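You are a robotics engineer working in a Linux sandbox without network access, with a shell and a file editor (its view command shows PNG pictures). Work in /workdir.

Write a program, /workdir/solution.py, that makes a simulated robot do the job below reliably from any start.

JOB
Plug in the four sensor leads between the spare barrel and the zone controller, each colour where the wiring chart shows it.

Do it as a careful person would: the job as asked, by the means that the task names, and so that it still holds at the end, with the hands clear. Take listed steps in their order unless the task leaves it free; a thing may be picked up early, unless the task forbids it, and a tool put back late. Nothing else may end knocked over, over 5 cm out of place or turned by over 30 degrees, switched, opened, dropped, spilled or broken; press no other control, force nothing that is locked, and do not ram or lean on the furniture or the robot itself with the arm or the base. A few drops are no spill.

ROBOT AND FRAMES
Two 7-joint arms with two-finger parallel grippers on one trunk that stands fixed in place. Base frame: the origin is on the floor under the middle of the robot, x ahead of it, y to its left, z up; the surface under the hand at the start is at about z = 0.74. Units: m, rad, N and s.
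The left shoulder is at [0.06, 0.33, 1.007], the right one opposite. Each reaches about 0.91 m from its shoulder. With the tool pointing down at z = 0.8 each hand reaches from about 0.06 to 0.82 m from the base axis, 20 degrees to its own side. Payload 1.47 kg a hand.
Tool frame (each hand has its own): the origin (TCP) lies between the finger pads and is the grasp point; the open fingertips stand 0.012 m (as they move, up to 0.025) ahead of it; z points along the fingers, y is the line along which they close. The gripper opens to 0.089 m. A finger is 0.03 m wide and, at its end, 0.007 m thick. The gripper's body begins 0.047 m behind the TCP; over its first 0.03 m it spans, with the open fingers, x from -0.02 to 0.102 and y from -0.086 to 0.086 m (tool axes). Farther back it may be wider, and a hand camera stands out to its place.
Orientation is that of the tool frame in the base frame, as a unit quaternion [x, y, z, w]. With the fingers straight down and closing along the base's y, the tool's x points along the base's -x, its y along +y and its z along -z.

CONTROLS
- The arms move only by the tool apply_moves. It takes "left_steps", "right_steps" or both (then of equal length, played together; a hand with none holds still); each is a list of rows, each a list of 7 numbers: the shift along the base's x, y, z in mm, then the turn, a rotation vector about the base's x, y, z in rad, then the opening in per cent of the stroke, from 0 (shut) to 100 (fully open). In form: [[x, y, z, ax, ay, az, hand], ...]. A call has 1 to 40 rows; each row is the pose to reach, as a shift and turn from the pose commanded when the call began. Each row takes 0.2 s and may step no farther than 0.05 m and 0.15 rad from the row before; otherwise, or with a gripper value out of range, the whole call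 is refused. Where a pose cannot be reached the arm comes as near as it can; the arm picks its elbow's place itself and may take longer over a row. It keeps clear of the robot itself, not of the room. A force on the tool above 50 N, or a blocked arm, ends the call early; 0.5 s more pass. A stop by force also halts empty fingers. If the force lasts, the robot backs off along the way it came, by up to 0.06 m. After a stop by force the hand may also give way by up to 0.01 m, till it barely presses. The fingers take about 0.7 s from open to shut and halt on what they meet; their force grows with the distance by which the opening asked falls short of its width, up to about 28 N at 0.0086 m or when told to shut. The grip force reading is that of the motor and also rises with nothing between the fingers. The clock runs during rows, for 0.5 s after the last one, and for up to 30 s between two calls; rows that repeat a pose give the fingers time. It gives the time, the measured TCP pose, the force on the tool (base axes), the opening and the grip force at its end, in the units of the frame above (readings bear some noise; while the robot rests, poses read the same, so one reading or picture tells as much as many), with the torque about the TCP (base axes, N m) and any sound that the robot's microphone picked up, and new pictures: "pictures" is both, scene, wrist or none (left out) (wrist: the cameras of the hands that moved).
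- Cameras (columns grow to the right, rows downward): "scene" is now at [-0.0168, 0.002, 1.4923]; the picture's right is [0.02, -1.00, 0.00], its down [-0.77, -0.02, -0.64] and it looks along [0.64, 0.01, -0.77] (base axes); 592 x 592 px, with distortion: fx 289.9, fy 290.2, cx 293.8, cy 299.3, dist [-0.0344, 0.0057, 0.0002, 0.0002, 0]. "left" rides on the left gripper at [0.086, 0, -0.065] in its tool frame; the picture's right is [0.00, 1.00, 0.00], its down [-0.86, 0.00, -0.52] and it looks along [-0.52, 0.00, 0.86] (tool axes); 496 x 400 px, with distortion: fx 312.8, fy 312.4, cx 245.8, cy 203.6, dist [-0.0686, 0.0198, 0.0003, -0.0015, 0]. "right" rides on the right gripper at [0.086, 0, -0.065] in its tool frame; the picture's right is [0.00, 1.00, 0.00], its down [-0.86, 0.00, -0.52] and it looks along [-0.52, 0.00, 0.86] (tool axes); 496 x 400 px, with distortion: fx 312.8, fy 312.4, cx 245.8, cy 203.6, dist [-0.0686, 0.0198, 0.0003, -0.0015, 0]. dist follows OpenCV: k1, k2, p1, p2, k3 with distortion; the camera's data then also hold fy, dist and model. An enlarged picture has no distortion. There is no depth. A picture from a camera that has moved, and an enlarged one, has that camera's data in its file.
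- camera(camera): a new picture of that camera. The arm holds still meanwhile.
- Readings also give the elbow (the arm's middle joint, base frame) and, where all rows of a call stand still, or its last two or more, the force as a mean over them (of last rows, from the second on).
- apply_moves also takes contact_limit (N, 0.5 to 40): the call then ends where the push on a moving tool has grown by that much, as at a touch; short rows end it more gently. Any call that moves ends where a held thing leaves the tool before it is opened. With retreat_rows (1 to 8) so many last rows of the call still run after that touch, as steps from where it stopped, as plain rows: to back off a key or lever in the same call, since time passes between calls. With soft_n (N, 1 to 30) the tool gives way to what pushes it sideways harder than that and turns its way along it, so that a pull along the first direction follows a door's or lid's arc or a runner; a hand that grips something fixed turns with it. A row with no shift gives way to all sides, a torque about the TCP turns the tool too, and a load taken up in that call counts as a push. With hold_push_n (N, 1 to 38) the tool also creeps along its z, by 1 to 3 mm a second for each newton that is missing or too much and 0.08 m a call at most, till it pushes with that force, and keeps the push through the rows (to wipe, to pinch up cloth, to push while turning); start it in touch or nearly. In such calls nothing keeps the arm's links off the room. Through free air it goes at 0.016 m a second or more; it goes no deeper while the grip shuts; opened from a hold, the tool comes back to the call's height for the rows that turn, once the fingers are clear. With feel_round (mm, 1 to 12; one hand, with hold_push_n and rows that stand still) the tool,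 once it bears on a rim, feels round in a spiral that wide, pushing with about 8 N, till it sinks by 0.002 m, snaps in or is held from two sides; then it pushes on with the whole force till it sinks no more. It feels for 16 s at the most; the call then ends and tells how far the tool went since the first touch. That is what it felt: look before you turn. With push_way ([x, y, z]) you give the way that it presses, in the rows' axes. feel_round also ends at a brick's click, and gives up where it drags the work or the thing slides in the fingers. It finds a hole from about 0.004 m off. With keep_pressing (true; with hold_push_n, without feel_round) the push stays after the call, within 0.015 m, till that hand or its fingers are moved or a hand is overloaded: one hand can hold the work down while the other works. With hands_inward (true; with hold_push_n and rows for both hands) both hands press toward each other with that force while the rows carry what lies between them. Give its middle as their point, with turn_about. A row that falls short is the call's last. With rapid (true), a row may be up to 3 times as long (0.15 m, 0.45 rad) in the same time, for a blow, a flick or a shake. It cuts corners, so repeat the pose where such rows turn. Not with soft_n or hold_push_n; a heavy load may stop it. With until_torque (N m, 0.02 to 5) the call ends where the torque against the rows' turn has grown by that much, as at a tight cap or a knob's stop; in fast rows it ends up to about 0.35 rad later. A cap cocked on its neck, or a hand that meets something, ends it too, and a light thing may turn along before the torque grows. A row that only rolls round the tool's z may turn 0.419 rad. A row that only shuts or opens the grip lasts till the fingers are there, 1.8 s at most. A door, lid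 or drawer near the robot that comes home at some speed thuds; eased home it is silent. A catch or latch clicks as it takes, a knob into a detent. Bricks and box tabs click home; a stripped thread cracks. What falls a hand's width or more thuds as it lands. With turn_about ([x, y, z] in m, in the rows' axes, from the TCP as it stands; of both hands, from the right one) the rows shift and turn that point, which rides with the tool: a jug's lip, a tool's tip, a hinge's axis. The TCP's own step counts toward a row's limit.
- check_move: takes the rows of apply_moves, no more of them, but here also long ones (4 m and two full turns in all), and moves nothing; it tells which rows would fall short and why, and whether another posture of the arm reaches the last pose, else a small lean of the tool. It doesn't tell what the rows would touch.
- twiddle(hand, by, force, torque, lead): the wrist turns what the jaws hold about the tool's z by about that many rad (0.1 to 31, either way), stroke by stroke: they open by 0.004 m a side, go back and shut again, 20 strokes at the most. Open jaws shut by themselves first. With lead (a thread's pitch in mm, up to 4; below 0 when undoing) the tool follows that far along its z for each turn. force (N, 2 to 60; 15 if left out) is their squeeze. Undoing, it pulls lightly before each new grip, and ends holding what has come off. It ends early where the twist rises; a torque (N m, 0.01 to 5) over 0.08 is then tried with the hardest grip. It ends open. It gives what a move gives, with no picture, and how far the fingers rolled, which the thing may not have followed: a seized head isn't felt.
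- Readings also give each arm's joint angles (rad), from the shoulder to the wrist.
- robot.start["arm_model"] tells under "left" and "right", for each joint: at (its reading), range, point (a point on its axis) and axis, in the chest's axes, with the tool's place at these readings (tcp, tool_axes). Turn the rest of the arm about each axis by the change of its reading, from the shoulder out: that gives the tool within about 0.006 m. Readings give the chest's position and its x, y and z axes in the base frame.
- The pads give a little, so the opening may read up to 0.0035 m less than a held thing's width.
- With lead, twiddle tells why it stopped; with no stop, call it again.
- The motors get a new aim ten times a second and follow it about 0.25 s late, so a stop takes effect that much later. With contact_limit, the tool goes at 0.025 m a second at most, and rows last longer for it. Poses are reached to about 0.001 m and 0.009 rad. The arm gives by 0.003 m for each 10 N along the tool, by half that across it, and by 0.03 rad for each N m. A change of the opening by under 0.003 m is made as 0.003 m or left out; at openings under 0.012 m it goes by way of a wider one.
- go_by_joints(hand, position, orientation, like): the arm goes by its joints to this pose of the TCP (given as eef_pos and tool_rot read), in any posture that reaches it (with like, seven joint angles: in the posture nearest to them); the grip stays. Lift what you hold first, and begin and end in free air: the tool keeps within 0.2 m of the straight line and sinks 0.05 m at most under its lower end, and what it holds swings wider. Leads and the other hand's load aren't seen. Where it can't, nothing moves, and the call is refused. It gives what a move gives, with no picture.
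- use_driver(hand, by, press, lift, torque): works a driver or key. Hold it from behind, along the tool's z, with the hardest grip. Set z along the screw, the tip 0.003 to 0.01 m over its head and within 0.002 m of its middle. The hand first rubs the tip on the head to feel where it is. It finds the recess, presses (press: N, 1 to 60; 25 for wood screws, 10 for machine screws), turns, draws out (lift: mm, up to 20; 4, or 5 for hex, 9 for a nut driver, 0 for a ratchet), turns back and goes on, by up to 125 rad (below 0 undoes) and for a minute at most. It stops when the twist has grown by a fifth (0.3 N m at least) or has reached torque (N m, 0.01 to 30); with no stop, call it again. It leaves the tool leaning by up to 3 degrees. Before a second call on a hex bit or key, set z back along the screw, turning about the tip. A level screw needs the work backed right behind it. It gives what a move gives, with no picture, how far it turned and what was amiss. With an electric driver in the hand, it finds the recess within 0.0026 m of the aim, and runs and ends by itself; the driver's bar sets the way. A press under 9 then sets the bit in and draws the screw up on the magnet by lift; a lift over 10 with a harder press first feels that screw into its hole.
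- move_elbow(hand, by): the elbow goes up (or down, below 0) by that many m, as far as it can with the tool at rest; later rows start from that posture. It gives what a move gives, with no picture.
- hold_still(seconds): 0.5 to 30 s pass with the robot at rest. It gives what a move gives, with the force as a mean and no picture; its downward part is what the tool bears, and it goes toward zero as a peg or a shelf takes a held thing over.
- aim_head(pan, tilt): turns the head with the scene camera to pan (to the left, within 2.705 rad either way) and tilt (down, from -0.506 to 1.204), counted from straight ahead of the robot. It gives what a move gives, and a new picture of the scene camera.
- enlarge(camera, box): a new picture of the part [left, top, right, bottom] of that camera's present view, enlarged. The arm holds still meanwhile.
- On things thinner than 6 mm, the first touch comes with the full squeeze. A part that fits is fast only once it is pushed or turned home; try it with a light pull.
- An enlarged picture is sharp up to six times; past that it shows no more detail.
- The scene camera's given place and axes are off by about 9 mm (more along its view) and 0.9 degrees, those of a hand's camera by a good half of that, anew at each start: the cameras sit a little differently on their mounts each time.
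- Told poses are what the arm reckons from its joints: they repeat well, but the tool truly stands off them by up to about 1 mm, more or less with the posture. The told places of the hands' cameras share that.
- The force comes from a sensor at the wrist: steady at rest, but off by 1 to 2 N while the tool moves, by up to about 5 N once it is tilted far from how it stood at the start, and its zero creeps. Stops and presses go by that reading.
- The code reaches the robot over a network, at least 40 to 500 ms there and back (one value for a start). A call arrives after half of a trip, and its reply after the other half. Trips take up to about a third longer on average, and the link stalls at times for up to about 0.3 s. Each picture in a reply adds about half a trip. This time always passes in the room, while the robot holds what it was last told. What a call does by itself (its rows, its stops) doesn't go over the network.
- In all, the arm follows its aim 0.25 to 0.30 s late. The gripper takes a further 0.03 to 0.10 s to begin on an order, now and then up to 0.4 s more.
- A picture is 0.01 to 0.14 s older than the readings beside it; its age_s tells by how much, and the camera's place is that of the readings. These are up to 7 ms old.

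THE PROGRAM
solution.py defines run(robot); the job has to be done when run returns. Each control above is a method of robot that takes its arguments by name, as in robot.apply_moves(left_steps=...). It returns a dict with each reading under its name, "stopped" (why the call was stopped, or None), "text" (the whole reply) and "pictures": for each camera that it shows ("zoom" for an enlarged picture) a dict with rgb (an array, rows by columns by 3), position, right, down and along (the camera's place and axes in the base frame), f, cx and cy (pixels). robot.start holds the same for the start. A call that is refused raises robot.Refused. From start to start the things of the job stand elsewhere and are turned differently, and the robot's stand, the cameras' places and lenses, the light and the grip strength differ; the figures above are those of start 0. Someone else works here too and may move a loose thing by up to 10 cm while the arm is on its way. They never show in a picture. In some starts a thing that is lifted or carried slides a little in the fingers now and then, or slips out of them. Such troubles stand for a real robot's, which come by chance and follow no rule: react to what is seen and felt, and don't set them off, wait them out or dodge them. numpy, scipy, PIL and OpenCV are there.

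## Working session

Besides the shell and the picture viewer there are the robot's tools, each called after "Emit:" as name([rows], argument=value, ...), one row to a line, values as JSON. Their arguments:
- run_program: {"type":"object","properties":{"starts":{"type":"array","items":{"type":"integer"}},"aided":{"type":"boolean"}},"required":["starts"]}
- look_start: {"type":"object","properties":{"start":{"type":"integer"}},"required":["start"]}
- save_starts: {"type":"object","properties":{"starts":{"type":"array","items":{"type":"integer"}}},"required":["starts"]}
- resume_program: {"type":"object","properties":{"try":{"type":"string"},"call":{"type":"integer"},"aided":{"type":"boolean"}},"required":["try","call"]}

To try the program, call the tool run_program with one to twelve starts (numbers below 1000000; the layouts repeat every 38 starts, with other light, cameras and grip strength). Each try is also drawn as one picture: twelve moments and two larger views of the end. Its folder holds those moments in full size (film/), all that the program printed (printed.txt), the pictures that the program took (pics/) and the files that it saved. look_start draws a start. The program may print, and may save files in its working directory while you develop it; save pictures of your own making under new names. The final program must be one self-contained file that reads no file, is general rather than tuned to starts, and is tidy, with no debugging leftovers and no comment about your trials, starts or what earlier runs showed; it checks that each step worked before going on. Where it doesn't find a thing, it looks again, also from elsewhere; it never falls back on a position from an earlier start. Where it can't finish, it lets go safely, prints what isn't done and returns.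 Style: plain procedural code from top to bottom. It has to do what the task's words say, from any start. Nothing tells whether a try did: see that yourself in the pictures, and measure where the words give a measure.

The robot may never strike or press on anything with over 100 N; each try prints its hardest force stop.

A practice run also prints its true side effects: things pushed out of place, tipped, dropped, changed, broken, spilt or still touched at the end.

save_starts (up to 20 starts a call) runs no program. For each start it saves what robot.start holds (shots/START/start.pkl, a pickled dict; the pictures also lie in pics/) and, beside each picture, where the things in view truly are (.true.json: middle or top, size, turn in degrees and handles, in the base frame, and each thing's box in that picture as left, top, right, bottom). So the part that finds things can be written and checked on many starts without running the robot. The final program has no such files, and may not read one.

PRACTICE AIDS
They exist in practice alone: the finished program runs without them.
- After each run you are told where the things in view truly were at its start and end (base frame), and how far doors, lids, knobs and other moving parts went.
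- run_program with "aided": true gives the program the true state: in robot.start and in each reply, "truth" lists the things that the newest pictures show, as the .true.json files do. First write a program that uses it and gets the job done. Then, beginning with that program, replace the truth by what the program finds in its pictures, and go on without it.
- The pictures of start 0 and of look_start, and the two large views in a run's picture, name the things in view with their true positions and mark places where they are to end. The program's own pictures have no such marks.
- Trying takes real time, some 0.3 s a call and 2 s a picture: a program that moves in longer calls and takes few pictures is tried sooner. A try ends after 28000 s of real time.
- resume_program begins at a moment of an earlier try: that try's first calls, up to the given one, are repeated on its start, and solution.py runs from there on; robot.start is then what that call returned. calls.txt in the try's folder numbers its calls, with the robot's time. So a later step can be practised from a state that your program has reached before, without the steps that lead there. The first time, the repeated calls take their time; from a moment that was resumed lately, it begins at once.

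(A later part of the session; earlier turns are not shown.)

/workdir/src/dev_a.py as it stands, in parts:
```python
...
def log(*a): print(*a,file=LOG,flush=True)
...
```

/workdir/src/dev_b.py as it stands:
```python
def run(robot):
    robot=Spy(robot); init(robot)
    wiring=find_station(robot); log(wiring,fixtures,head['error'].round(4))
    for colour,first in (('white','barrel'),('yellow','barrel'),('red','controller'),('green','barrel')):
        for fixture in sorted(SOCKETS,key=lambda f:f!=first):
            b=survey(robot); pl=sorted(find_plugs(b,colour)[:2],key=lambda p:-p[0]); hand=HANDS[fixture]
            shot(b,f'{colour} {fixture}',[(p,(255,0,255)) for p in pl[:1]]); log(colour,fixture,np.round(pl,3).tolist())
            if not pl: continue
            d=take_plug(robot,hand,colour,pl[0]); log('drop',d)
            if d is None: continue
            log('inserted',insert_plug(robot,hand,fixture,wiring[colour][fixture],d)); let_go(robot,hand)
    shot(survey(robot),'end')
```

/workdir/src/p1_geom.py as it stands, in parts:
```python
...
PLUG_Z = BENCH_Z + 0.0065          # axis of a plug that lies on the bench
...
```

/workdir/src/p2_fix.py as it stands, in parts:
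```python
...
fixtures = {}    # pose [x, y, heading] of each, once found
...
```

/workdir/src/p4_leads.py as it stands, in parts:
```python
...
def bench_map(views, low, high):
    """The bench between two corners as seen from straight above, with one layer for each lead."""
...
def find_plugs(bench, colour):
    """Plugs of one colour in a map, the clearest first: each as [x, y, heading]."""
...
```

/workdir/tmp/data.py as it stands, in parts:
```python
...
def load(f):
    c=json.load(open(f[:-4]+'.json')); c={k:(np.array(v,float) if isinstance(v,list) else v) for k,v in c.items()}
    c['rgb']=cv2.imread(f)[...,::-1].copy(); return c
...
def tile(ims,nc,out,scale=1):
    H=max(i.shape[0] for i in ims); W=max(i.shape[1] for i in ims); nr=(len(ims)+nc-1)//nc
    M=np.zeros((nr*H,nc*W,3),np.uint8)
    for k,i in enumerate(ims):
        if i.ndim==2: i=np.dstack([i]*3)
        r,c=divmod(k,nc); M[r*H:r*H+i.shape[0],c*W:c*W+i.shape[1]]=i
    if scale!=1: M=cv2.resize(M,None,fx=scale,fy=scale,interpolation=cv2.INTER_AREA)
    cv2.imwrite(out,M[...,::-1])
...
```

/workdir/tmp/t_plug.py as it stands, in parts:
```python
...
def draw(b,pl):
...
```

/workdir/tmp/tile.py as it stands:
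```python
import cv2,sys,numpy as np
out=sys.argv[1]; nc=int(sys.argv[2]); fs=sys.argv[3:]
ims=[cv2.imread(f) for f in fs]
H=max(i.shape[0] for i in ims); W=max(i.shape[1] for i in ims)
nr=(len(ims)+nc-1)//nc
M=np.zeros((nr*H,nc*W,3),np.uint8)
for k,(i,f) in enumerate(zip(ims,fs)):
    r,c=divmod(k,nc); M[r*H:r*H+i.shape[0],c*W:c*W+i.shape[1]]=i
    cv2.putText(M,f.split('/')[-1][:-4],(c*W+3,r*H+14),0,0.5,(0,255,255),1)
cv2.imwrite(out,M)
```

Emit:
run_program(starts=[0,19,14], aided=true)

```text
start 0: the program ran to its end; ended at 367 s after 146 calls; force stops 0; side effects: none; picture: runs/013_start0/film.png
truly, at the start (base frame, m): red sensor lead middle [0.45, 0.225, 0.743]; red sensor plug middle [0.425, 0.077, 0.746], turned 120.0 degrees; red sensor plug middle [0.469, 0.076, 0.746], turned 176.0 degrees; yellow sensor lead middle [0.432, -0.174, 0.743]; yellow sensor plug middle [0.428, -0.025, 0.746], turned 169.0 degrees; yellow sensor plug middle [0.472, -0.03, 0.746], turned 168.0 degrees; green sensor lead middle [0.64, 0.283, 0.743]; green sensor plug middle [0.595, 0.148, 0.746], turned 117.0 degrees; green sensor plug middle [0.635, 0.131, 0.746], turned 68.0 degrees; white sensor lead middle [0.569, -0.123, 0.743]; white sensor plug middle [0.512, 0.015, 0.746], turned -177.0 degrees; white sensor plug middle [0.555, 0.026, 0.746], turned 30.0 degrees
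truly, at the end (base frame, m): red sensor lead middle [0.536, 0.25, 0.758]; red sensor plug middle [0.427, 0.105, 0.746], turned -33.0 degrees; red sensor plug middle [0.648, 0.292, 0.802], turned 105.0 degrees; yellow sensor lead middle [0.583, 0.069, 0.783]; yellow sensor plug middle [0.647, -0.06, 0.778], turned -91.0 degrees; yellow sensor plug middle [0.648, 0.226, 0.802], turned -83.0 degrees; green sensor lead middle [0.64, 0.283, 0.743]; green sensor plug middle [0.595, 0.148, 0.746], turned 117.0 degrees; green sensor plug middle [0.635, 0.131, 0.746], turned 68.0 degrees; white sensor lead middle [0.55, -0.01, 0.753]; white sensor plug middle [0.45, 0.103, 0.746], turned -167.0 degrees; white sensor plug middle [0.648, 0.094, 0.802], turned -81.0 degrees; brass die middle [0.51, -0.617, 0.848], turned -90.0 degrees; red scrap tray middle [0.475, -0.432, 0.755], turned -90.0 degrees; knurled die nut middle [0.51, -0.617, 0.811], turned -90.0 degrees; red tape gun middle [0.539, 0.662, 0.769], turned 5.0 degrees

start 19: the program ran to its end; ended at 297 s after 147 calls; force stops 0; side effects: none; picture: runs/013_start19/film.png
truly, at the start (base frame, m): red sensor lead middle [0.323, 0.195, 0.743]; red sensor plug middle [0.25, 0.064, 0.746], turned 100.0 degrees; red sensor plug middle [0.291, 0.049, 0.746], turned 156.0 degrees; yellow sensor lead middle [0.239, -0.177, 0.743]; yellow sensor plug middle [0.244, -0.029, 0.746], turned 166.0 degrees; yellow sensor plug middle [0.287, -0.036, 0.746], turned 165.0 degrees; green sensor lead middle [0.468, 0.297, 0.743]; green sensor plug middle [0.429, 0.161, 0.746], turned 121.0 degrees; green sensor plug middle [0.47, 0.145, 0.746], turned 79.0 degrees; white sensor lead middle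 [0.384, -0.239, 0.743]; white sensor plug middle [0.349, -0.095, 0.746], turned 174.0 degrees; white sensor plug middle [0.393, -0.09, 0.746], turned 21.0 degrees
truly, at the end (base frame, m): red sensor lead middle [0.427, 0.089, 0.762]; red sensor plug middle [0.498, 0.293, 0.801], turned -106.0 degrees; red sensor plug middle [0.497, -0.117, 0.778], turned -96.0 degrees; yellow sensor lead middle [0.238, -0.177, 0.743]; yellow sensor plug middle [0.244, -0.029, 0.746], turned 166.0 degrees; yellow sensor plug middle [0.284, -0.036, 0.746], turned -8.0 degrees; green sensor lead middle [0.468, 0.297, 0.743]; green sensor plug middle [0.429, 0.161, 0.747], turned 132.0 degrees; green sensor plug middle [0.47, 0.145, 0.746], turned 79.0 degrees; white sensor lead middle [0.428, -0.044, 0.755]; white sensor plug middle [0.301, -0.041, 0.746], turned 26.0 degrees; white sensor plug middle [0.498, 0.094, 0.802], turned 95.0 degrees; brass die middle [0.36, -0.617, 0.848], turned -90.0 degrees; knurled die nut middle [0.36, -0.617, 0.811], turned -90.0 degrees; red scrap tray middle [0.325, -0.432, 0.755], turned -90.0 degrees; red tape gun middle [0.389, 0.662, 0.769], turned 5.0 degrees

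start 14: the program ran to its end; ended at 337 s after 156 calls; force stops 0; side effects: none; picture: runs/013_start14/film.png
truly, at the start (base frame, m): red sensor lead middle [0.36, 0.262, 0.743]; red sensor plug middle [0.294, 0.128, 0.746], turned 103.0 degrees; red sensor plug middle [0.335, 0.114, 0.746], turned 159.0 degrees; yellow sensor lead middle [0.311, -0.136, 0.743]; yellow sensor plug middle [0.326, 0.012, 0.746], turned 162.0 degrees; yellow sensor plug middle [0.369, 0.002, 0.746], turned 161.0 degrees; green sensor lead middle [0.529, 0.315, 0.743]; green sensor plug middle [0.471, 0.178, 0.746], turned -9.0 degrees; green sensor plug middle [0.513, 0.165, 0.746], turned 35.0 degrees; white sensor lead middle [0.432, -0.105, 0.743]; white sensor plug middle [0.474, 0.038, 0.746], turned 144.0 degrees; white sensor plug middle [0.513, 0.019, 0.746], turned -9.0 degrees; red scrap tray middle [0.375, -0.382, 0.755], turned -90.0 degrees
truly, at the end (base frame, m): red sensor lead middle [0.473, 0.138, 0.768]; red sensor plug middle [0.548, 0.342, 0.802], turned -84.0 degrees; red sensor plug middle [0.548, -0.067, 0.778], turned 161.0 degrees; yellow sensor lead middle [0.486, 0.126, 0.761]; yellow sensor plug middle [0.548, -0.01, 0.778], turned -88.0 degrees; yellow sensor plug middle [0.548, 0.276, 0.802], turned -88.0 degrees; green sensor lead middle [0.528, 0.312, 0.743]; green sensor plug middle [0.47, 0.173, 0.747], turned 1.0 degrees; green sensor plug middle [0.513, 0.165, 0.747], turned 159.0 degrees; white sensor lead middle [0.432, -0.105, 0.743]; white sensor plug middle [0.474, 0.038, 0.746], turned 90.0 degrees; white sensor plug middle [0.513, 0.019, 0.746], turned 19.0 degrees; brass die middle [0.41, -0.567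, 0.848], turned -90.0 degrees; knurled die nut middle [0.41, -0.567, 0.811], turned -90.0 degrees; red scrap tray middle [0.375, -0.382, 0.755], turned -90.0 degrees; die head leaflet middle [0.599, -0.607, 0.873], turned -90.0 degrees
```

```bash
cd /workdir
cut -c1-260 runs/013_start0/log.txt | sed 's/the commanded pose is now.*//' | head -60
```

```text
{'red': {'barrel': 0, 'controller': 1}, 'yellow': {'barrel': 1, 'controller': 0}, 'green': {'barrel': 2, 'controller': 3}, 'white': {'barrel': 3, 'controller': 2}} {'barrel': array([0.66  , 0.1945, 0.    ]), 'controller': array([ 0.66  , -0.1475,  0.    ])} [-
white barrel [[0.551, 0.024, 99.0, 1.341], [0.508, 0.013, 103.0, 1.371]]
    22 45.9 l {'contact_limit': 6} [0.5567, 0.0139, 0.7806] [98.8 -6.   0.2] F [-0.3, 0.0, 0.1] o 0.0249 0.0 []
    23 48.9 l {'contact_limit': 2.5} [0.5566, 0.013, 0.7667] [98.8 -6.   0.2] F [0.0, 0.1, 0.1] o 0.0249 0.1 []
drop 0.020300000000000096
    29 62.0 l {'contact_limit': 3} [0.6231, 0.0956, 0.822] [-0.1 -6.   0. ] F [-0.1, -0.5, -0.2] o 0.0129 27.8 ["stopped in row 11 (left hand): the force on the tool changed by as much as was asked; the commanded pose now lies on the row's line, as far along a
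    30 79.3 l {'hold_push_n': 10, 'feel_round': 5} [0.6312, 0.0956, 0.823] [ 0.3 -4.5 -0.6] F [-7.9, -0.7, -2.8] o 0.0129 27.9 ['the left tool went since the first touch: [0.0052, 0.0002, 0.0007]']
    31 82.7 l {'contact_limit': 18} [0.6358, 0.0952, 0.8226] [ 0.3 -4.   0.2] F [-1.4, 0.2, -0.8] o 0.0129 28.1 ['heard: snap', "stopped in row 13 (left hand): the force on the tool changed by as much as was asked; the commanded pose now lies on the row's line
inserted True
white controller [[0.475, 0.051, 84.0, 1.359], [0.293, 0.259, -138.0, 0.931]]
    43 107.8 r {'contact_limit': 6} [0.4791, 0.0412, 0.7805] [83.8 -6.  -0.2] F [-0.7, 0.0, 0.2] o 0.0249 0.1 []
    44 110.8 r {'contact_limit': 2.5} [0.4796, 0.0412, 0.7669] [83.8 -6.1 -0.2] F [-0.6, 0.0, 0.2] o 0.0249 0.1 []
    47 119.5 r {} [0.4793, 0.0413, 0.8499] [83.8 -6.1 -0.2] F [-0.5, 0.1, 0.0] o 0.0252 0.0 ['heard: thud, thud']
drop None
yellow barrel [[0.465, -0.033, 81.0, 1.401], [0.422, -0.028, 80.0, 1.398]]
    57 142.4 l {'contact_limit': 6} [0.4701, -0.0435, 0.7808] [78.9 -5.9  0. ] F [0.0, 0.1, 0.0] o 0.0249 0.0 []
    58 145.4 l {'contact_limit': 2.5} [0.4701, -0.0431, 0.7668] [78.9 -5.9  0. ] F [-0.2, 0.0, -0.1] o 0.0249 0.1 []
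drop 0.020400000000000085
    64 158.5 l {'contact_limit': 3} [0.6245, 0.2274, 0.8225] [ 0.2 -5.8 -0. ] F [-0.1, -0.3, -0.6] o 0.0129 27.7 ["stopped in row 12 (left hand): the force on the tool changed by as much as was asked; the commanded pose now lies on the row's line, as far along
    65 175.9 l {'hold_push_n': 10, 'feel_round': 5} [0.6313, 0.227, 0.8229] [ 0.7 -4.5  0.4] F [-9.4, 6.2, -3.0] o 0.0129 27.1 ['the left tool went since the first touch: [0.0042, -0.0006, 0.0006]']
    66 179.2 l {'contact_limit': 18} [0.6362, 0.2271, 0.8227] [ 0.3 -3.4  0.2] F [-1.2, 0.4, -1.0] o 0.0129 27.8 ['heard: snap', "stopped in row 13 (left hand): the force on the tool changed by as much as was asked; the commanded pose now lies on the row's lin
inserted True
yellow controller [[0.366, 0.014, 164.0, 1.285]]
    78 203.6 r {'contact_limit': 6} [0.3818, 0.0131, 0.7806] [161.7  -5.9   0.3] F [-0.1, 0.2, 0.3] o 0.0252 0.1 []
    79 206.6 r {'contact_limit': 2.5} [0.3819, 0.0134, 0.7667] [161.7  -5.9   0.3] F [0.0, 0.0, 0.1] o 0.0252 0.2 []
drop 0.020000000000000018
    86 224.2 r {'contact_limit': 3} [0.627, -0.0594, 0.7978] [-0.4 -6.2  0.1] F [1.9, 1.7, -1.1] o 0.0129 27.8 ["stopped in row 15 (right hand): the force on the tool changed by as much as was asked; the commanded pose now lies on the row's line, as far along 
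    87 231.5 r {'hold_push_n': 10, 'feel_round': 5} [0.6356, -0.0597, 0.7988] [ 0.1 -4.4 -0.1] F [-0.3, 0.9, -0.4] o 0.0129 27.7 ['the right tool went since the first touch: [0.0049, -0.0003, 0.0009]', 'heard: snap', 'stopped in row 2 (right hand): it sank and
inserted True
red controller [[0.462, 0.075, -102.0, 1.188], [0.418, 0.08, -90.0, 1.373]]
    98 253.7 r {'contact_limit': 6} [0.4685, 0.0863, 0.7813] [-97.   -5.8   0. ] F [-0.1, 0.0, 0.8] o 0.0249 0.0 []
    99 255.2 r {'contact_limit': 2.5} [0.4693, 0.0867, 0.7806] [-97.1  -5.8  -0. ] F [-0.1, 0.2, 1.5] o 0.0249 0.2 ["stopped in row 4 (right hand): the force on the tool changed by as much as was asked; the commanded pose now lies on the row's line, as far alo
drop None
red barrel [[0.462, 0.075, -102.0, 1.194], [0.418, 0.08, -89.0, 1.371]]
    112 280.9 l {'contact_limit': 6} [0.4707, 0.0865, 0.7813] [-96.3  -6.1   0.1] F [0.5, 0.2, 1.4] o 0.0244 0.0 []
    113 283.6 l {'contact_limit': 2.5} [0.4703, 0.0862, 0.7705] [-96.3  -6.1  -0.1] F [0.4, 0.1, 0.5] o 0.0244 0.1 ["stopped in row 10 (left hand): the force on the tool changed by as much as was asked; the commanded pose now lies on the row's line, as far alo
drop 0.02400000000000002
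    120 302.3 l {'contact_limit': 3} [0.6213, 0.2925, 0.826] [ 0.9 -6.   0.6] F [-0.1, -0.5, -0.1] o 0.0129 27.8 ["stopped in row 10 (left hand): the force on the tool changed by as much as was asked; the commanded pose now lies on the row's line, as far along
    121 319.7 l {'hold_push_n': 10, 'feel_round': 5} [0.6302, 0.2922, 0.8282] [ 1.3 -3.8  1.6] F [-9.2, 6.0, 0.8] o 0.0129 27.8 ['left hand out of reach, approached as far as the arm can: row 2 (row 2: joint 3, 7 at its end (1 is at the shoulder); short by 0.0
    122 323.5 l {'contact_limit': 18} [0.6359, 0.2922, 0.8264] [ 1.9 -2.5  0.8] F [-0.2, 0.4, -0.6] o 0.0123 27.6 ['heard: snap', "stopped in row 15 (left hand): the force on the tool changed by as much as was asked; the commanded pose now lies on the row's li
inserted True
    126 328.9 l {} [0.5889, 0.3112, 0.9122] [ 2.4 -2.5  0.7] F [0.1, -0.4, -0.1] o 0.0252 0.1 ['left hand out of reach, approached as far as the arm can: row 2 (row 2: joint 1, 3, 7 at its end (1 is at the shoulder); short by 0.012 m and 0.017 ra']
green barrel [[0.631, 0.134, -109.0, 1.161], [0.59, 0.153, 56.0, 0.83]]
drop None
green controller [[0.631, 0.134, -109.0, 1.162], [0.59, 0.153, 57.0, 0.845]]
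    141 359.5 r {} [0.608, 0.0995, 0.8624] [-1.009e+02 -5.700e+00 -1.000e-01] F [0.1, 0.1, -0.3] o 0.0249 0.0 ['right hand out of reach, approached as far as the arm can: row 20 (row 20: the arm is stretched; short by 0.019 m and 0.052 rad)']
drop None
    143 361.7 r {} [0.6069, 0.0984, 0.8821] [-100.9   -5.4    0.2] F [0.4, -0.2, 0.2] o 0.0249 0.0 ['right hand out of reach, approached as far as the arm can: row 1 (row 1: the arm is stretched; short by 0.01 m and 0.0 rad)']
```

View /workdir/runs/013_start0/maps.png

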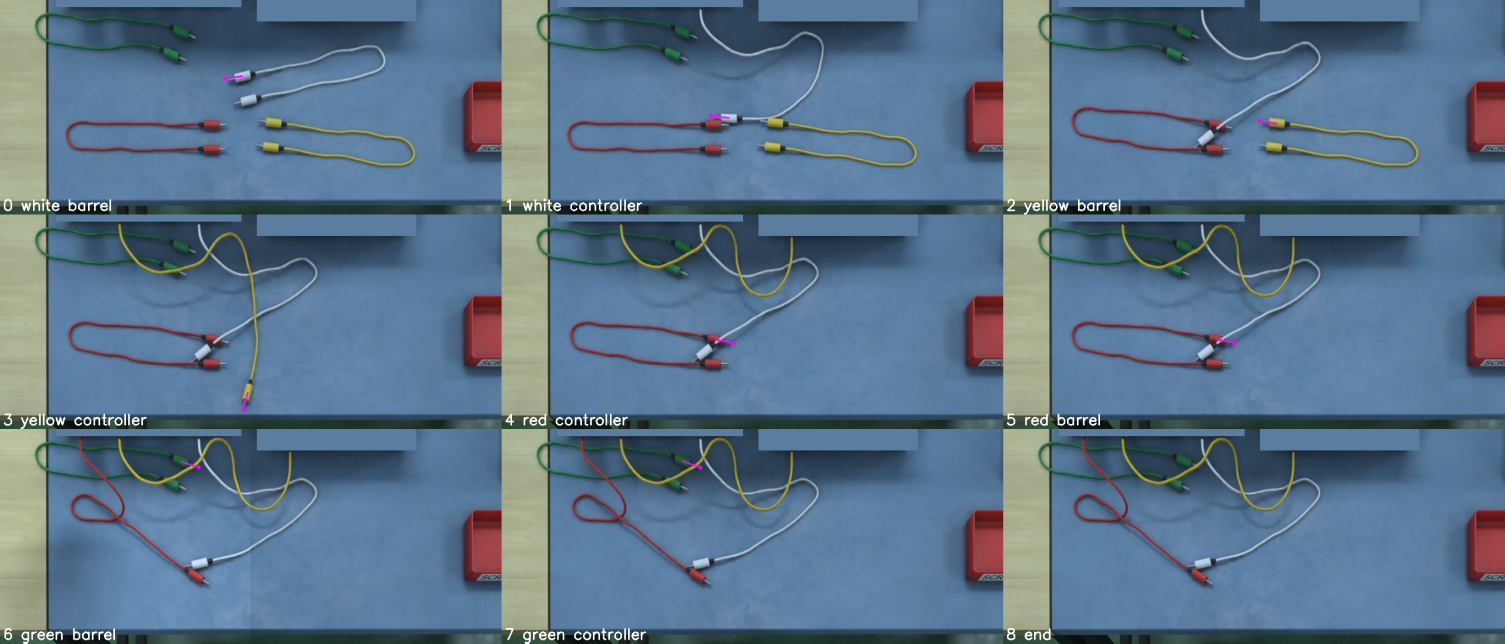

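```bash
cd /workdir; for s in 19 14; do grep -v "contact_limit': 6" runs/013_start$s/log.txt | sed 's/\["stopped in row.*//; s/.stopped in row.*//; s/approached as far as the arm can//; s/(1 is at the shoulder)//' | cut -c1-230 | tail -n +2; done; python tmp/tile.py tmp/a.png 1 runs/013_start19/maps.png runs/013_start14/maps.png
```

```text
white barrel [[0.392, -0.094, 92.0, 1.383], [0.349, -0.097, 92.0, 1.389]]
    23 45.8 l {'contact_limit': 2.5} [0.3938, -0.1025, 0.7672] [90.  -5.8  0.2] F [-0.2, -0.1, 0.6] o 0.0249 0.0 
drop 0.02070000000000005
    29 58.0 l {'contact_limit': 3} [0.4772, 0.0939, 0.8227] [-0.1 -6.  -0.2] F [-0.1, -0.3, -0.7] o 0.0129 28.3 
    30 68.1 l {'hold_push_n': 10, 'feel_round': 5} [0.4837, 0.0936, 0.8236] [ 0.9 -4.5 -1.8] F [0.1, 0.2, -0.7] o 0.0129 28.0 ['the left tool went since the first touch: [0.0041, 0.0, 0.0007]', 
    31 71.5 l {'contact_limit': 18} [0.4883, 0.0933, 0.823] [ 0.7 -4.4  0.1] F [-1.4, 1.1, -0.2] o 0.0129 28.4 ['heard: snap', 
inserted True
white controller [[0.304, -0.047, 108.0, 1.384]]
    44 94.5 r {'contact_limit': 2.5} [0.3087, -0.0552, 0.7761] [115.3  -5.9   0.3] F [0.0, 0.4, -0.1] o 0.0249 0.0 
    46 97.0 r {} [0.3078, -0.0559, 0.814] [115.4  -6.1  -0.5] F [-0.1, 0.1, -0.1] o 0.0 22.6 [
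drop None
yellow barrel [[0.285, -0.039, 75.0, 1.382], [0.243, -0.031, 76.0, 1.332]]
    58 119.5 l {'contact_limit': 2.5} [0.2836, -0.0487, 0.7776] [74.3 -5.9 -0.2] F [-0.4, 0.2, 0.9] o 0.0243 0.0 
drop None
yellow controller [[0.284, -0.039, 77.0, 1.379], [0.243, -0.031, 77.0, 1.334]]
    72 145.3 r {'contact_limit': 2.5} [0.2822, -0.0485, 0.7769] [76.9 -5.8  0.3] F [0.4, -0.1, 0.9] o 0.0249 0.2 
    74 147.1 r {} [0.2827, -0.0494, 0.8066] [76.8 -6.1 -0.3] F [0.1, 0.0, 0.4] o 0.0 22.5 [
drop None
red controller [[0.292, 0.05, -107.0, 1.379], [0.25, 0.066, -109.0, 1.386]]
    86 172.2 r {'contact_limit': 2.5} [0.2951, 0.0603, 0.7664] [-1.049e+02 -5.800e+00 -1.000e-01] F [0.3, -0.3, 0.6] o 0.0249 0.0 []
drop 0.020000000000000018
    92 185.0 r {'contact_limit': 3} [0.4741, -0.1184, 0.7982] [ 0.1 -6.   0.1] F [0.5, 0.0, 0.5] o 0.0129 27.8 
    93 199.2 r {'hold_push_n': 10, 'feel_round': 5} [0.4857, -0.1187, 0.7988] [ 0.6 -3.3  0.6] F [-0.4, 0.2, -0.4] o 0.0129 28.0 ['the right tool went since the first touch: [0.0063, -0.0006, 0.0008]', 'heard: snap', 
inserted True
red barrel [[0.212, 0.046, -161.0, 1.327]]
    106 222.0 l {'contact_limit': 2.5} [0.2218, 0.0511, 0.7673] [-163.    -6.3    0.2] F [-0.1, -0.2, 0.6] o 0.0249 0.1 []
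drop 0.02080000000000004
    113 237.6 l {'contact_limit': 3} [0.4733, 0.2919, 0.8225] [-0.5 -6.2 -0.1] F [-0.3, -0.3, 0.1] o 0.0129 27.9 
    114 240.6 l {'hold_push_n': 10, 'feel_round': 5} [0.481, 0.2923, 0.8244] [-0.6 -4.2  0.1] F [-1.5, -0.1, 0.3] o 0.0129 28.1 ['the left tool went since the first touch: [0.0076, 0.0002, 0.0017]', 
    115 243.6 l {'contact_limit': 18} [0.4835, 0.2924, 0.8223] [-0.6 -3.7  0.1] F [0.2, 0.0, -3.0] o 0.0129 27.8 
    116 247.7 l {'contact_limit': 26} [0.4882, 0.2924, 0.8222] [-0.6 -3.2 -0.4] F [-0.2, -0.6, -3.6] o 0.0129 28.0 ['heard: snap', 
inserted True
green barrel [[0.47, 0.147, -109.0, 1.32], [0.43, 0.163, -103.0, 1.234]]
drop None
green controller [[0.47, 0.146, -108.0, 1.32], [0.43, 0.163, -103.0, 1.235]]
drop None
white barrel [[0.509, 0.019, 60.0, 1.31], [0.47, 0.037, 61.0, 1.375]]
drop None
white controller [[0.509, 0.019, 60.0, 1.315], [0.47, 0.037, 62.0, 1.38]]
drop None
yellow barrel [[0.363, 0.001, 73.0, 1.407], [0.321, 0.012, 72.0, 1.399]]
    49 90.1 l {'contact_limit': 2.5} [0.3637, -0.0088, 0.7667] [71.1 -6.2  0.4] F [0.4, 0.0, 0.0] o 0.0249 0.1 
drop 0.020200000000000107
    55 102.8 l {'contact_limit': 3} [0.5253, 0.2766, 0.8224] [ 0.2 -6.2 -0.1] F [0.3, -0.2, -1.0] o 0.0129 27.9 
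    56 120.0 l {'hold_push_n': 10, 'feel_round': 5} [0.5325, 0.2768, 0.8229] [ 0.  -4.8 -0.1] F [-8.4, -0.3, -0.9] o 0.0129 28.5 ['the left tool went since the first touch: [0.0048, 0.0001, 0.0003]']
    57 123.6 l {'contact_limit': 18} [0.5378, 0.2765, 0.8221] [ 0.  -3.6  0. ] F [-0.8, 0.2, -0.7] o 0.0129 27.8 ['heard: snap', 
inserted True
yellow controller [[0.271, 0.067, -180.0, 1.288]]
    70 145.0 r {'contact_limit': 2.5} [0.2874, 0.0634, 0.7668] [-179.9   -5.5    0.8] F [-0.2, 0.0, 0.0] o 0.0249 0.1 []
drop 0.020400000000000085
    77 160.2 r {'contact_limit': 3} [0.5224, -0.0095, 0.7983] [-0.  -5.8  0.6] F [0.2, -0.8, 0.6] o 0.0129 28.2 
    78 170.6 r {'hold_push_n': 10, 'feel_round': 5} [0.5322, -0.0102, 0.8] [ 1.1 -1.3 -0. ] F [0.2, 0.4, -0.4] o 0.0129 27.3 ['the right tool went since the first touch: [0.007, -0.0005, 0.0017]', 
    79 174.1 r {'contact_limit': 18} [0.5368, -0.0099, 0.7991] [ 1.  -0.7 -0.5] F [0.3, 1.2, -2.6] o 0.0129 27.8 ['heard: snap', 
inserted True
red controller [[0.331, 0.118, -105.0, 1.38], [0.289, 0.132, -104.0, 1.379]]
    91 194.2 r {'contact_limit': 2.5} [0.3397, 0.1264, 0.7679] [-102.    -6.7    0.2] F [-0.2, -0.1, -0.2] o 0.0249 0.1 []
drop 0.021300000000000097
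    97 207.5 r {'contact_limit': 3} [0.5257, -0.0678, 0.7993] [-0.  -6.3  0.2] F [-0.3, -0.2, -0.6] o 0.0129 28.2 
    98 224.8 r {'hold_push_n': 10, 'feel_round': 5} [0.5345, -0.0682, 0.801] [ 1.9 -1.9 -1.1] F [-0.1, 0.4, -1.5] o 0.0129 28.0 ['the right tool went since the first touch: [0.006, -0.0003, 0.0016]', 
    99 228.0 r {'contact_limit': 18} [0.5378, -0.0685, 0.8007] [ 2.1 -1.6 -0.6] F [-0.2, 0.1, -0.9] o 0.0129 27.8 ['heard: snap', 
inserted True
red barrel [[0.25, 0.11, -173.0, 1.272]]
    112 250.6 l {'contact_limit': 2.5} [0.2639, 0.1103, 0.7666] [-173.2   -6.4   -0. ] F [0.7, 0.0, 0.5] o 0.0249 0.0 
drop 0.020200000000000107
    119 266.7 l {'contact_limit': 3} [0.5242, 0.3422, 0.822] [ 0.2 -6.1 -0.2] F [0.3, -1.1, 0.2] o 0.0129 28.3 
    120 278.1 l {'hold_push_n': 10, 'feel_round': 5} [0.5335, 0.3417, 0.8238] [ 1.1 -2.8  0.5] F [-1.3, 0.0, -1.1] o 0.0129 27.8 ['the left tool went since the first touch: [0.0056, -0.0006, 0.0015]', 
    121 281.2 l {'contact_limit': 18} [0.5381, 0.342, 0.8234] [ 1.1 -2.3  0.2] F [-0.6, -0.5, -1.6] o 0.0129 27.4 ['heard: snap', 
inserted True
green barrel [[0.51, 0.17, -100.0, 1.153], [0.464, 0.174, -92.0, 0.912]]
drop None
green controller [[0.51, 0.17, -100.0, 1.15], [0.464, 0.174, -92.0, 0.897]]
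drop None
```

View /workdir/tmp/a.png

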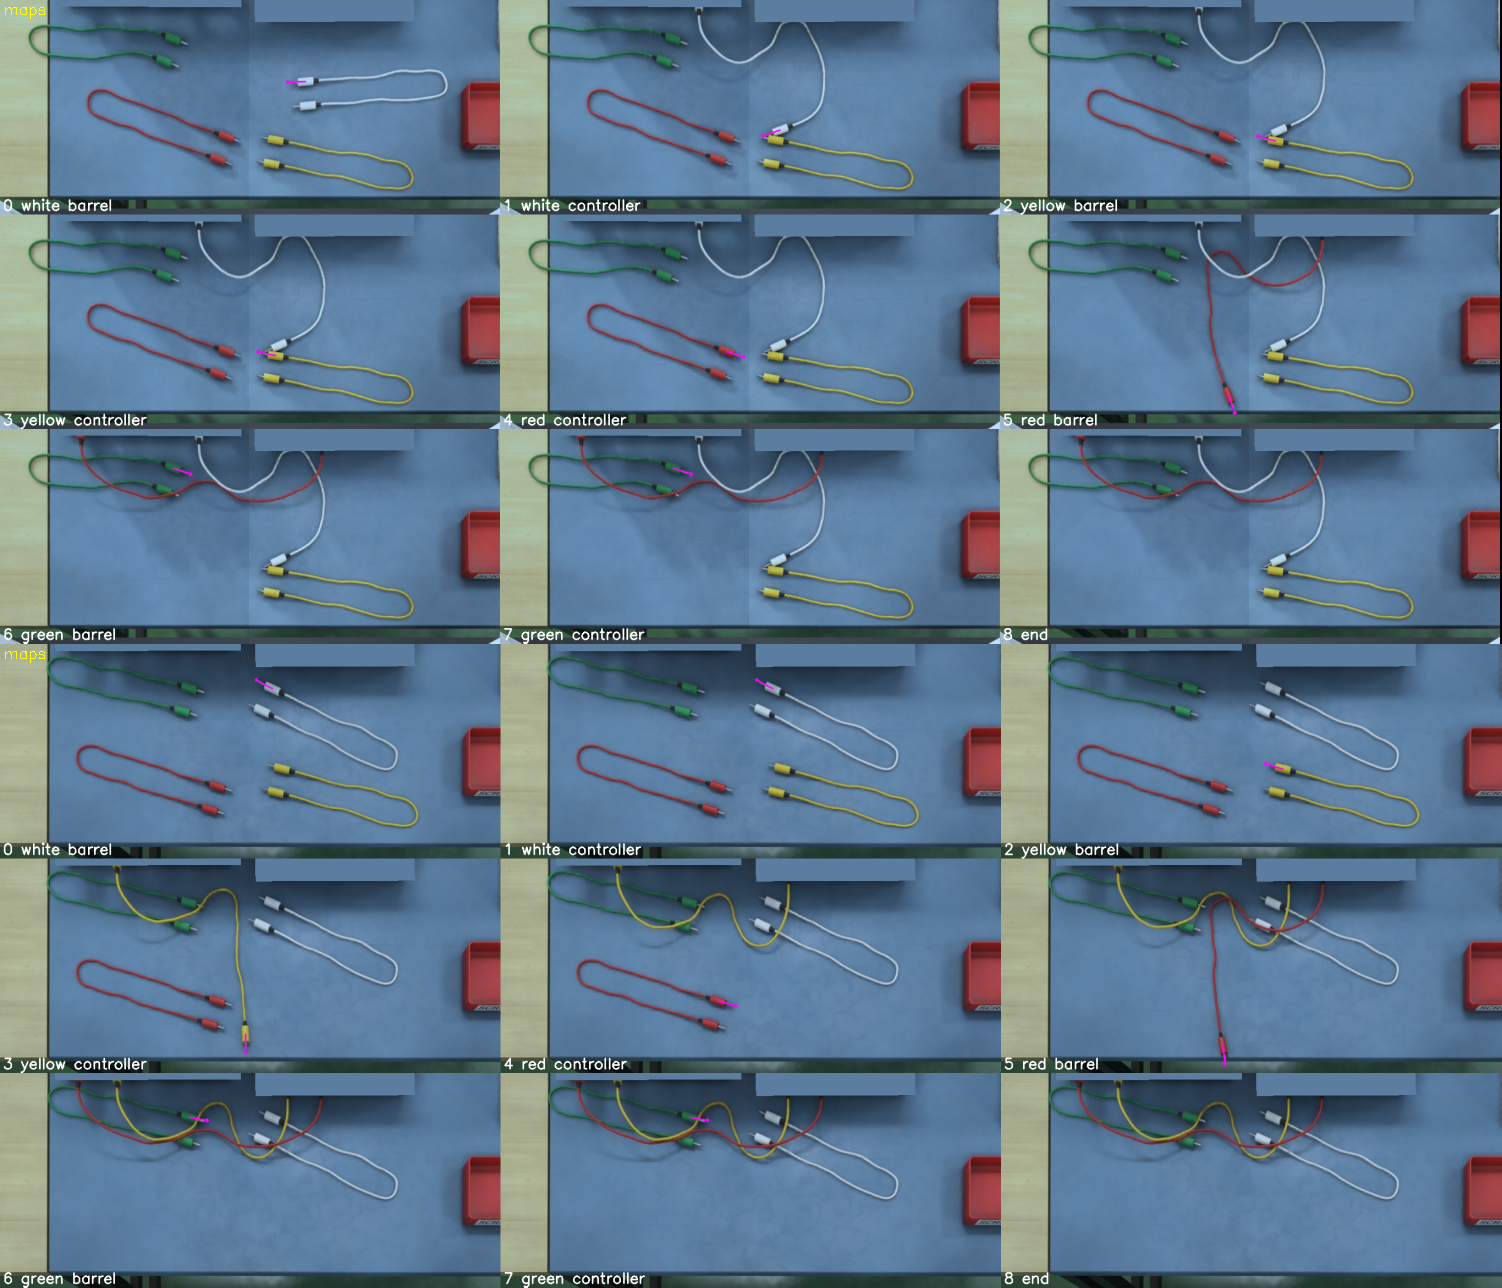

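```bash
cd /workdir
ls runs/013_start14/pics | head -30 | tr '\n' ' '; grep -o "the commanded pose now lies[^]]*" runs/013_start0/log.txt | head -1; grep -h camera runs/013_start14/calls.txt | head -8;  grep -h camera runs/013_start19/calls.txt | tail -3; ls runs/013_start19/pics/*.png | tail -12;  ls runs/013_start14/pics/*{left,right}.png | head -20
```

```text
000_left.json 000_left.png 000_right.json 000_right.png 000_scene.json 000_scene.png 004_scene.json 004_scene.png 007_left.json 007_left.png 009_left.json 009_left.png 013_right.json 013_right.png 016_right.json 016_right.png 018_zoom.json 018_zoom.png 022_zoom.json 022_zoom.png 023_zoom.json 023_zoom.png 026_left.json 026_left.png 028_left.json 028_left.png 038_zoom.json 038_zoom.png 039_zoom.json 039_zoom.png the commanded pose now lies on the row's line, as far along as t"
5 13.7 s camera
7 17.0 s camera
10 24.5 s camera
12 28.6 s camera
20 40.2 s camera
22 42.1 s camera
34 62.7 s camera
46 83.5 s camera
103 215.3 s camera
126 264.0 s camera
138 285.1 s camera
runs/013_start19/pics/106_right.png
runs/013_start19/pics/125_zoom.png
runs/013_start19/pics/126_zoom.png
runs/013_start19/pics/130_left.png
runs/013_start19/pics/152_zoom.png
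runs/013_start19/pics/153_zoom.png
runs/013_start19/pics/157_left.png
runs/013_start19/pics/167_zoom.png
runs/013_start19/pics/168_zoom.png
runs/013_start19/pics/170_right.png
runs/013_start19/pics/179_zoom.png
runs/013_start19/pics/180_zoom.png
runs/013_start14/pics/000_left.png
runs/013_start14/pics/000_right.png
runs/013_start14/pics/007_left.png
runs/013_start14/pics/009_left.png
runs/013_start14/pics/013_right.png
runs/013_start14/pics/016_right.png
runs/013_start14/pics/026_left.png
runs/013_start14/pics/028_left.png
runs/013_start14/pics/044_right.png
runs/013_start14/pics/059_left.png
runs/013_start14/pics/087_right.png
runs/013_start14/pics/113_right.png
runs/013_start14/pics/138_left.png
runs/013_start14/pics/164_left.png
runs/013_start14/pics/166_left.png
runs/013_start14/pics/179_right.png
runs/013_start14/pics/181_right.png
```

```bash
cd /workdir/tmp; cat > t_h.py <<'EOF'
from t_plug import *
ims=[]
for f,col in (('14/pics/026_left','white'),('14/pics/028_left','white'),('19/pics/157_left','green'),('19/pics/170_right','green')):
    v=load('../runs/013_start'+f+'.png'); c=v['position']+v['along']*(PLUG_Z-v['position'][2])/v['along'][2]
    fixtures.update({'14':{'barrel':np.array([.56,.2445,0]),'controller':np.array([.56,-.097,0])},'19':{'barrel':np.array([.51,.1945,0]),'controller':np.array([.51,-.147,0])}}[f[:2]])
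    b=bench_map([v],c[:2]-.1,c[:2]+.1); pl=[(col,p) for p in find_plugs(b,col)]; print(pl)
    ims+=[v['rgb'][::-1,::-1]]+[cv2.resize(i,None,fx=2,fy=2) for i in draw(b,pl)]
tile(ims,3,'a.png',.8)
EOF
python t_h.py
```

```text
[('white', array([5.15599398e-01, 2.08101304e-02, 6.20000000e+01, 1.31251812e+00])), ('white', array([4.75099398e-01, 3.93101304e-02, 7.10000000e+01, 1.29481637e+00])), ('white', array([ 5.59599398e-01,  4.33101304e-02, -1.41000000e+02,  9.88068998e-01])), ('white', array([5.83099398e-01, 8.88101304e-02, 9.50000000e+01, 9.34463501e-01]))]
[('white', array([4.74374442e-01, 4.04585152e-02, 6.30000000e+01, 1.33152115e+00])), ('white', array([5.15874442e-01, 2.14585152e-02, 7.10000000e+01, 1.32218504e+00])), ('white', array([5.84874442e-01, 8.09585152e-02, 1.39000000e+02, 9.54658747e-01])), ('white', array([ 5.65374442e-01,  4.39585152e-02, -1.62000000e+02,  8.29095542e-01]))]
[('green', array([   0.42471463,    0.15711017, -117.        ,    1.34378541])), ('green', array([   0.46571463,    0.14111017, -118.        ,    1.33422613]))]
[('green', array([   0.47229748,    0.14192967, -117.        ,    1.3378979 ])), ('green', array([   0.42979748,    0.15792967, -118.        ,    1.33348215])), ('green', array([ 0.48679748,  0.17942967, 80.        ,  0.80462682]))]
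```

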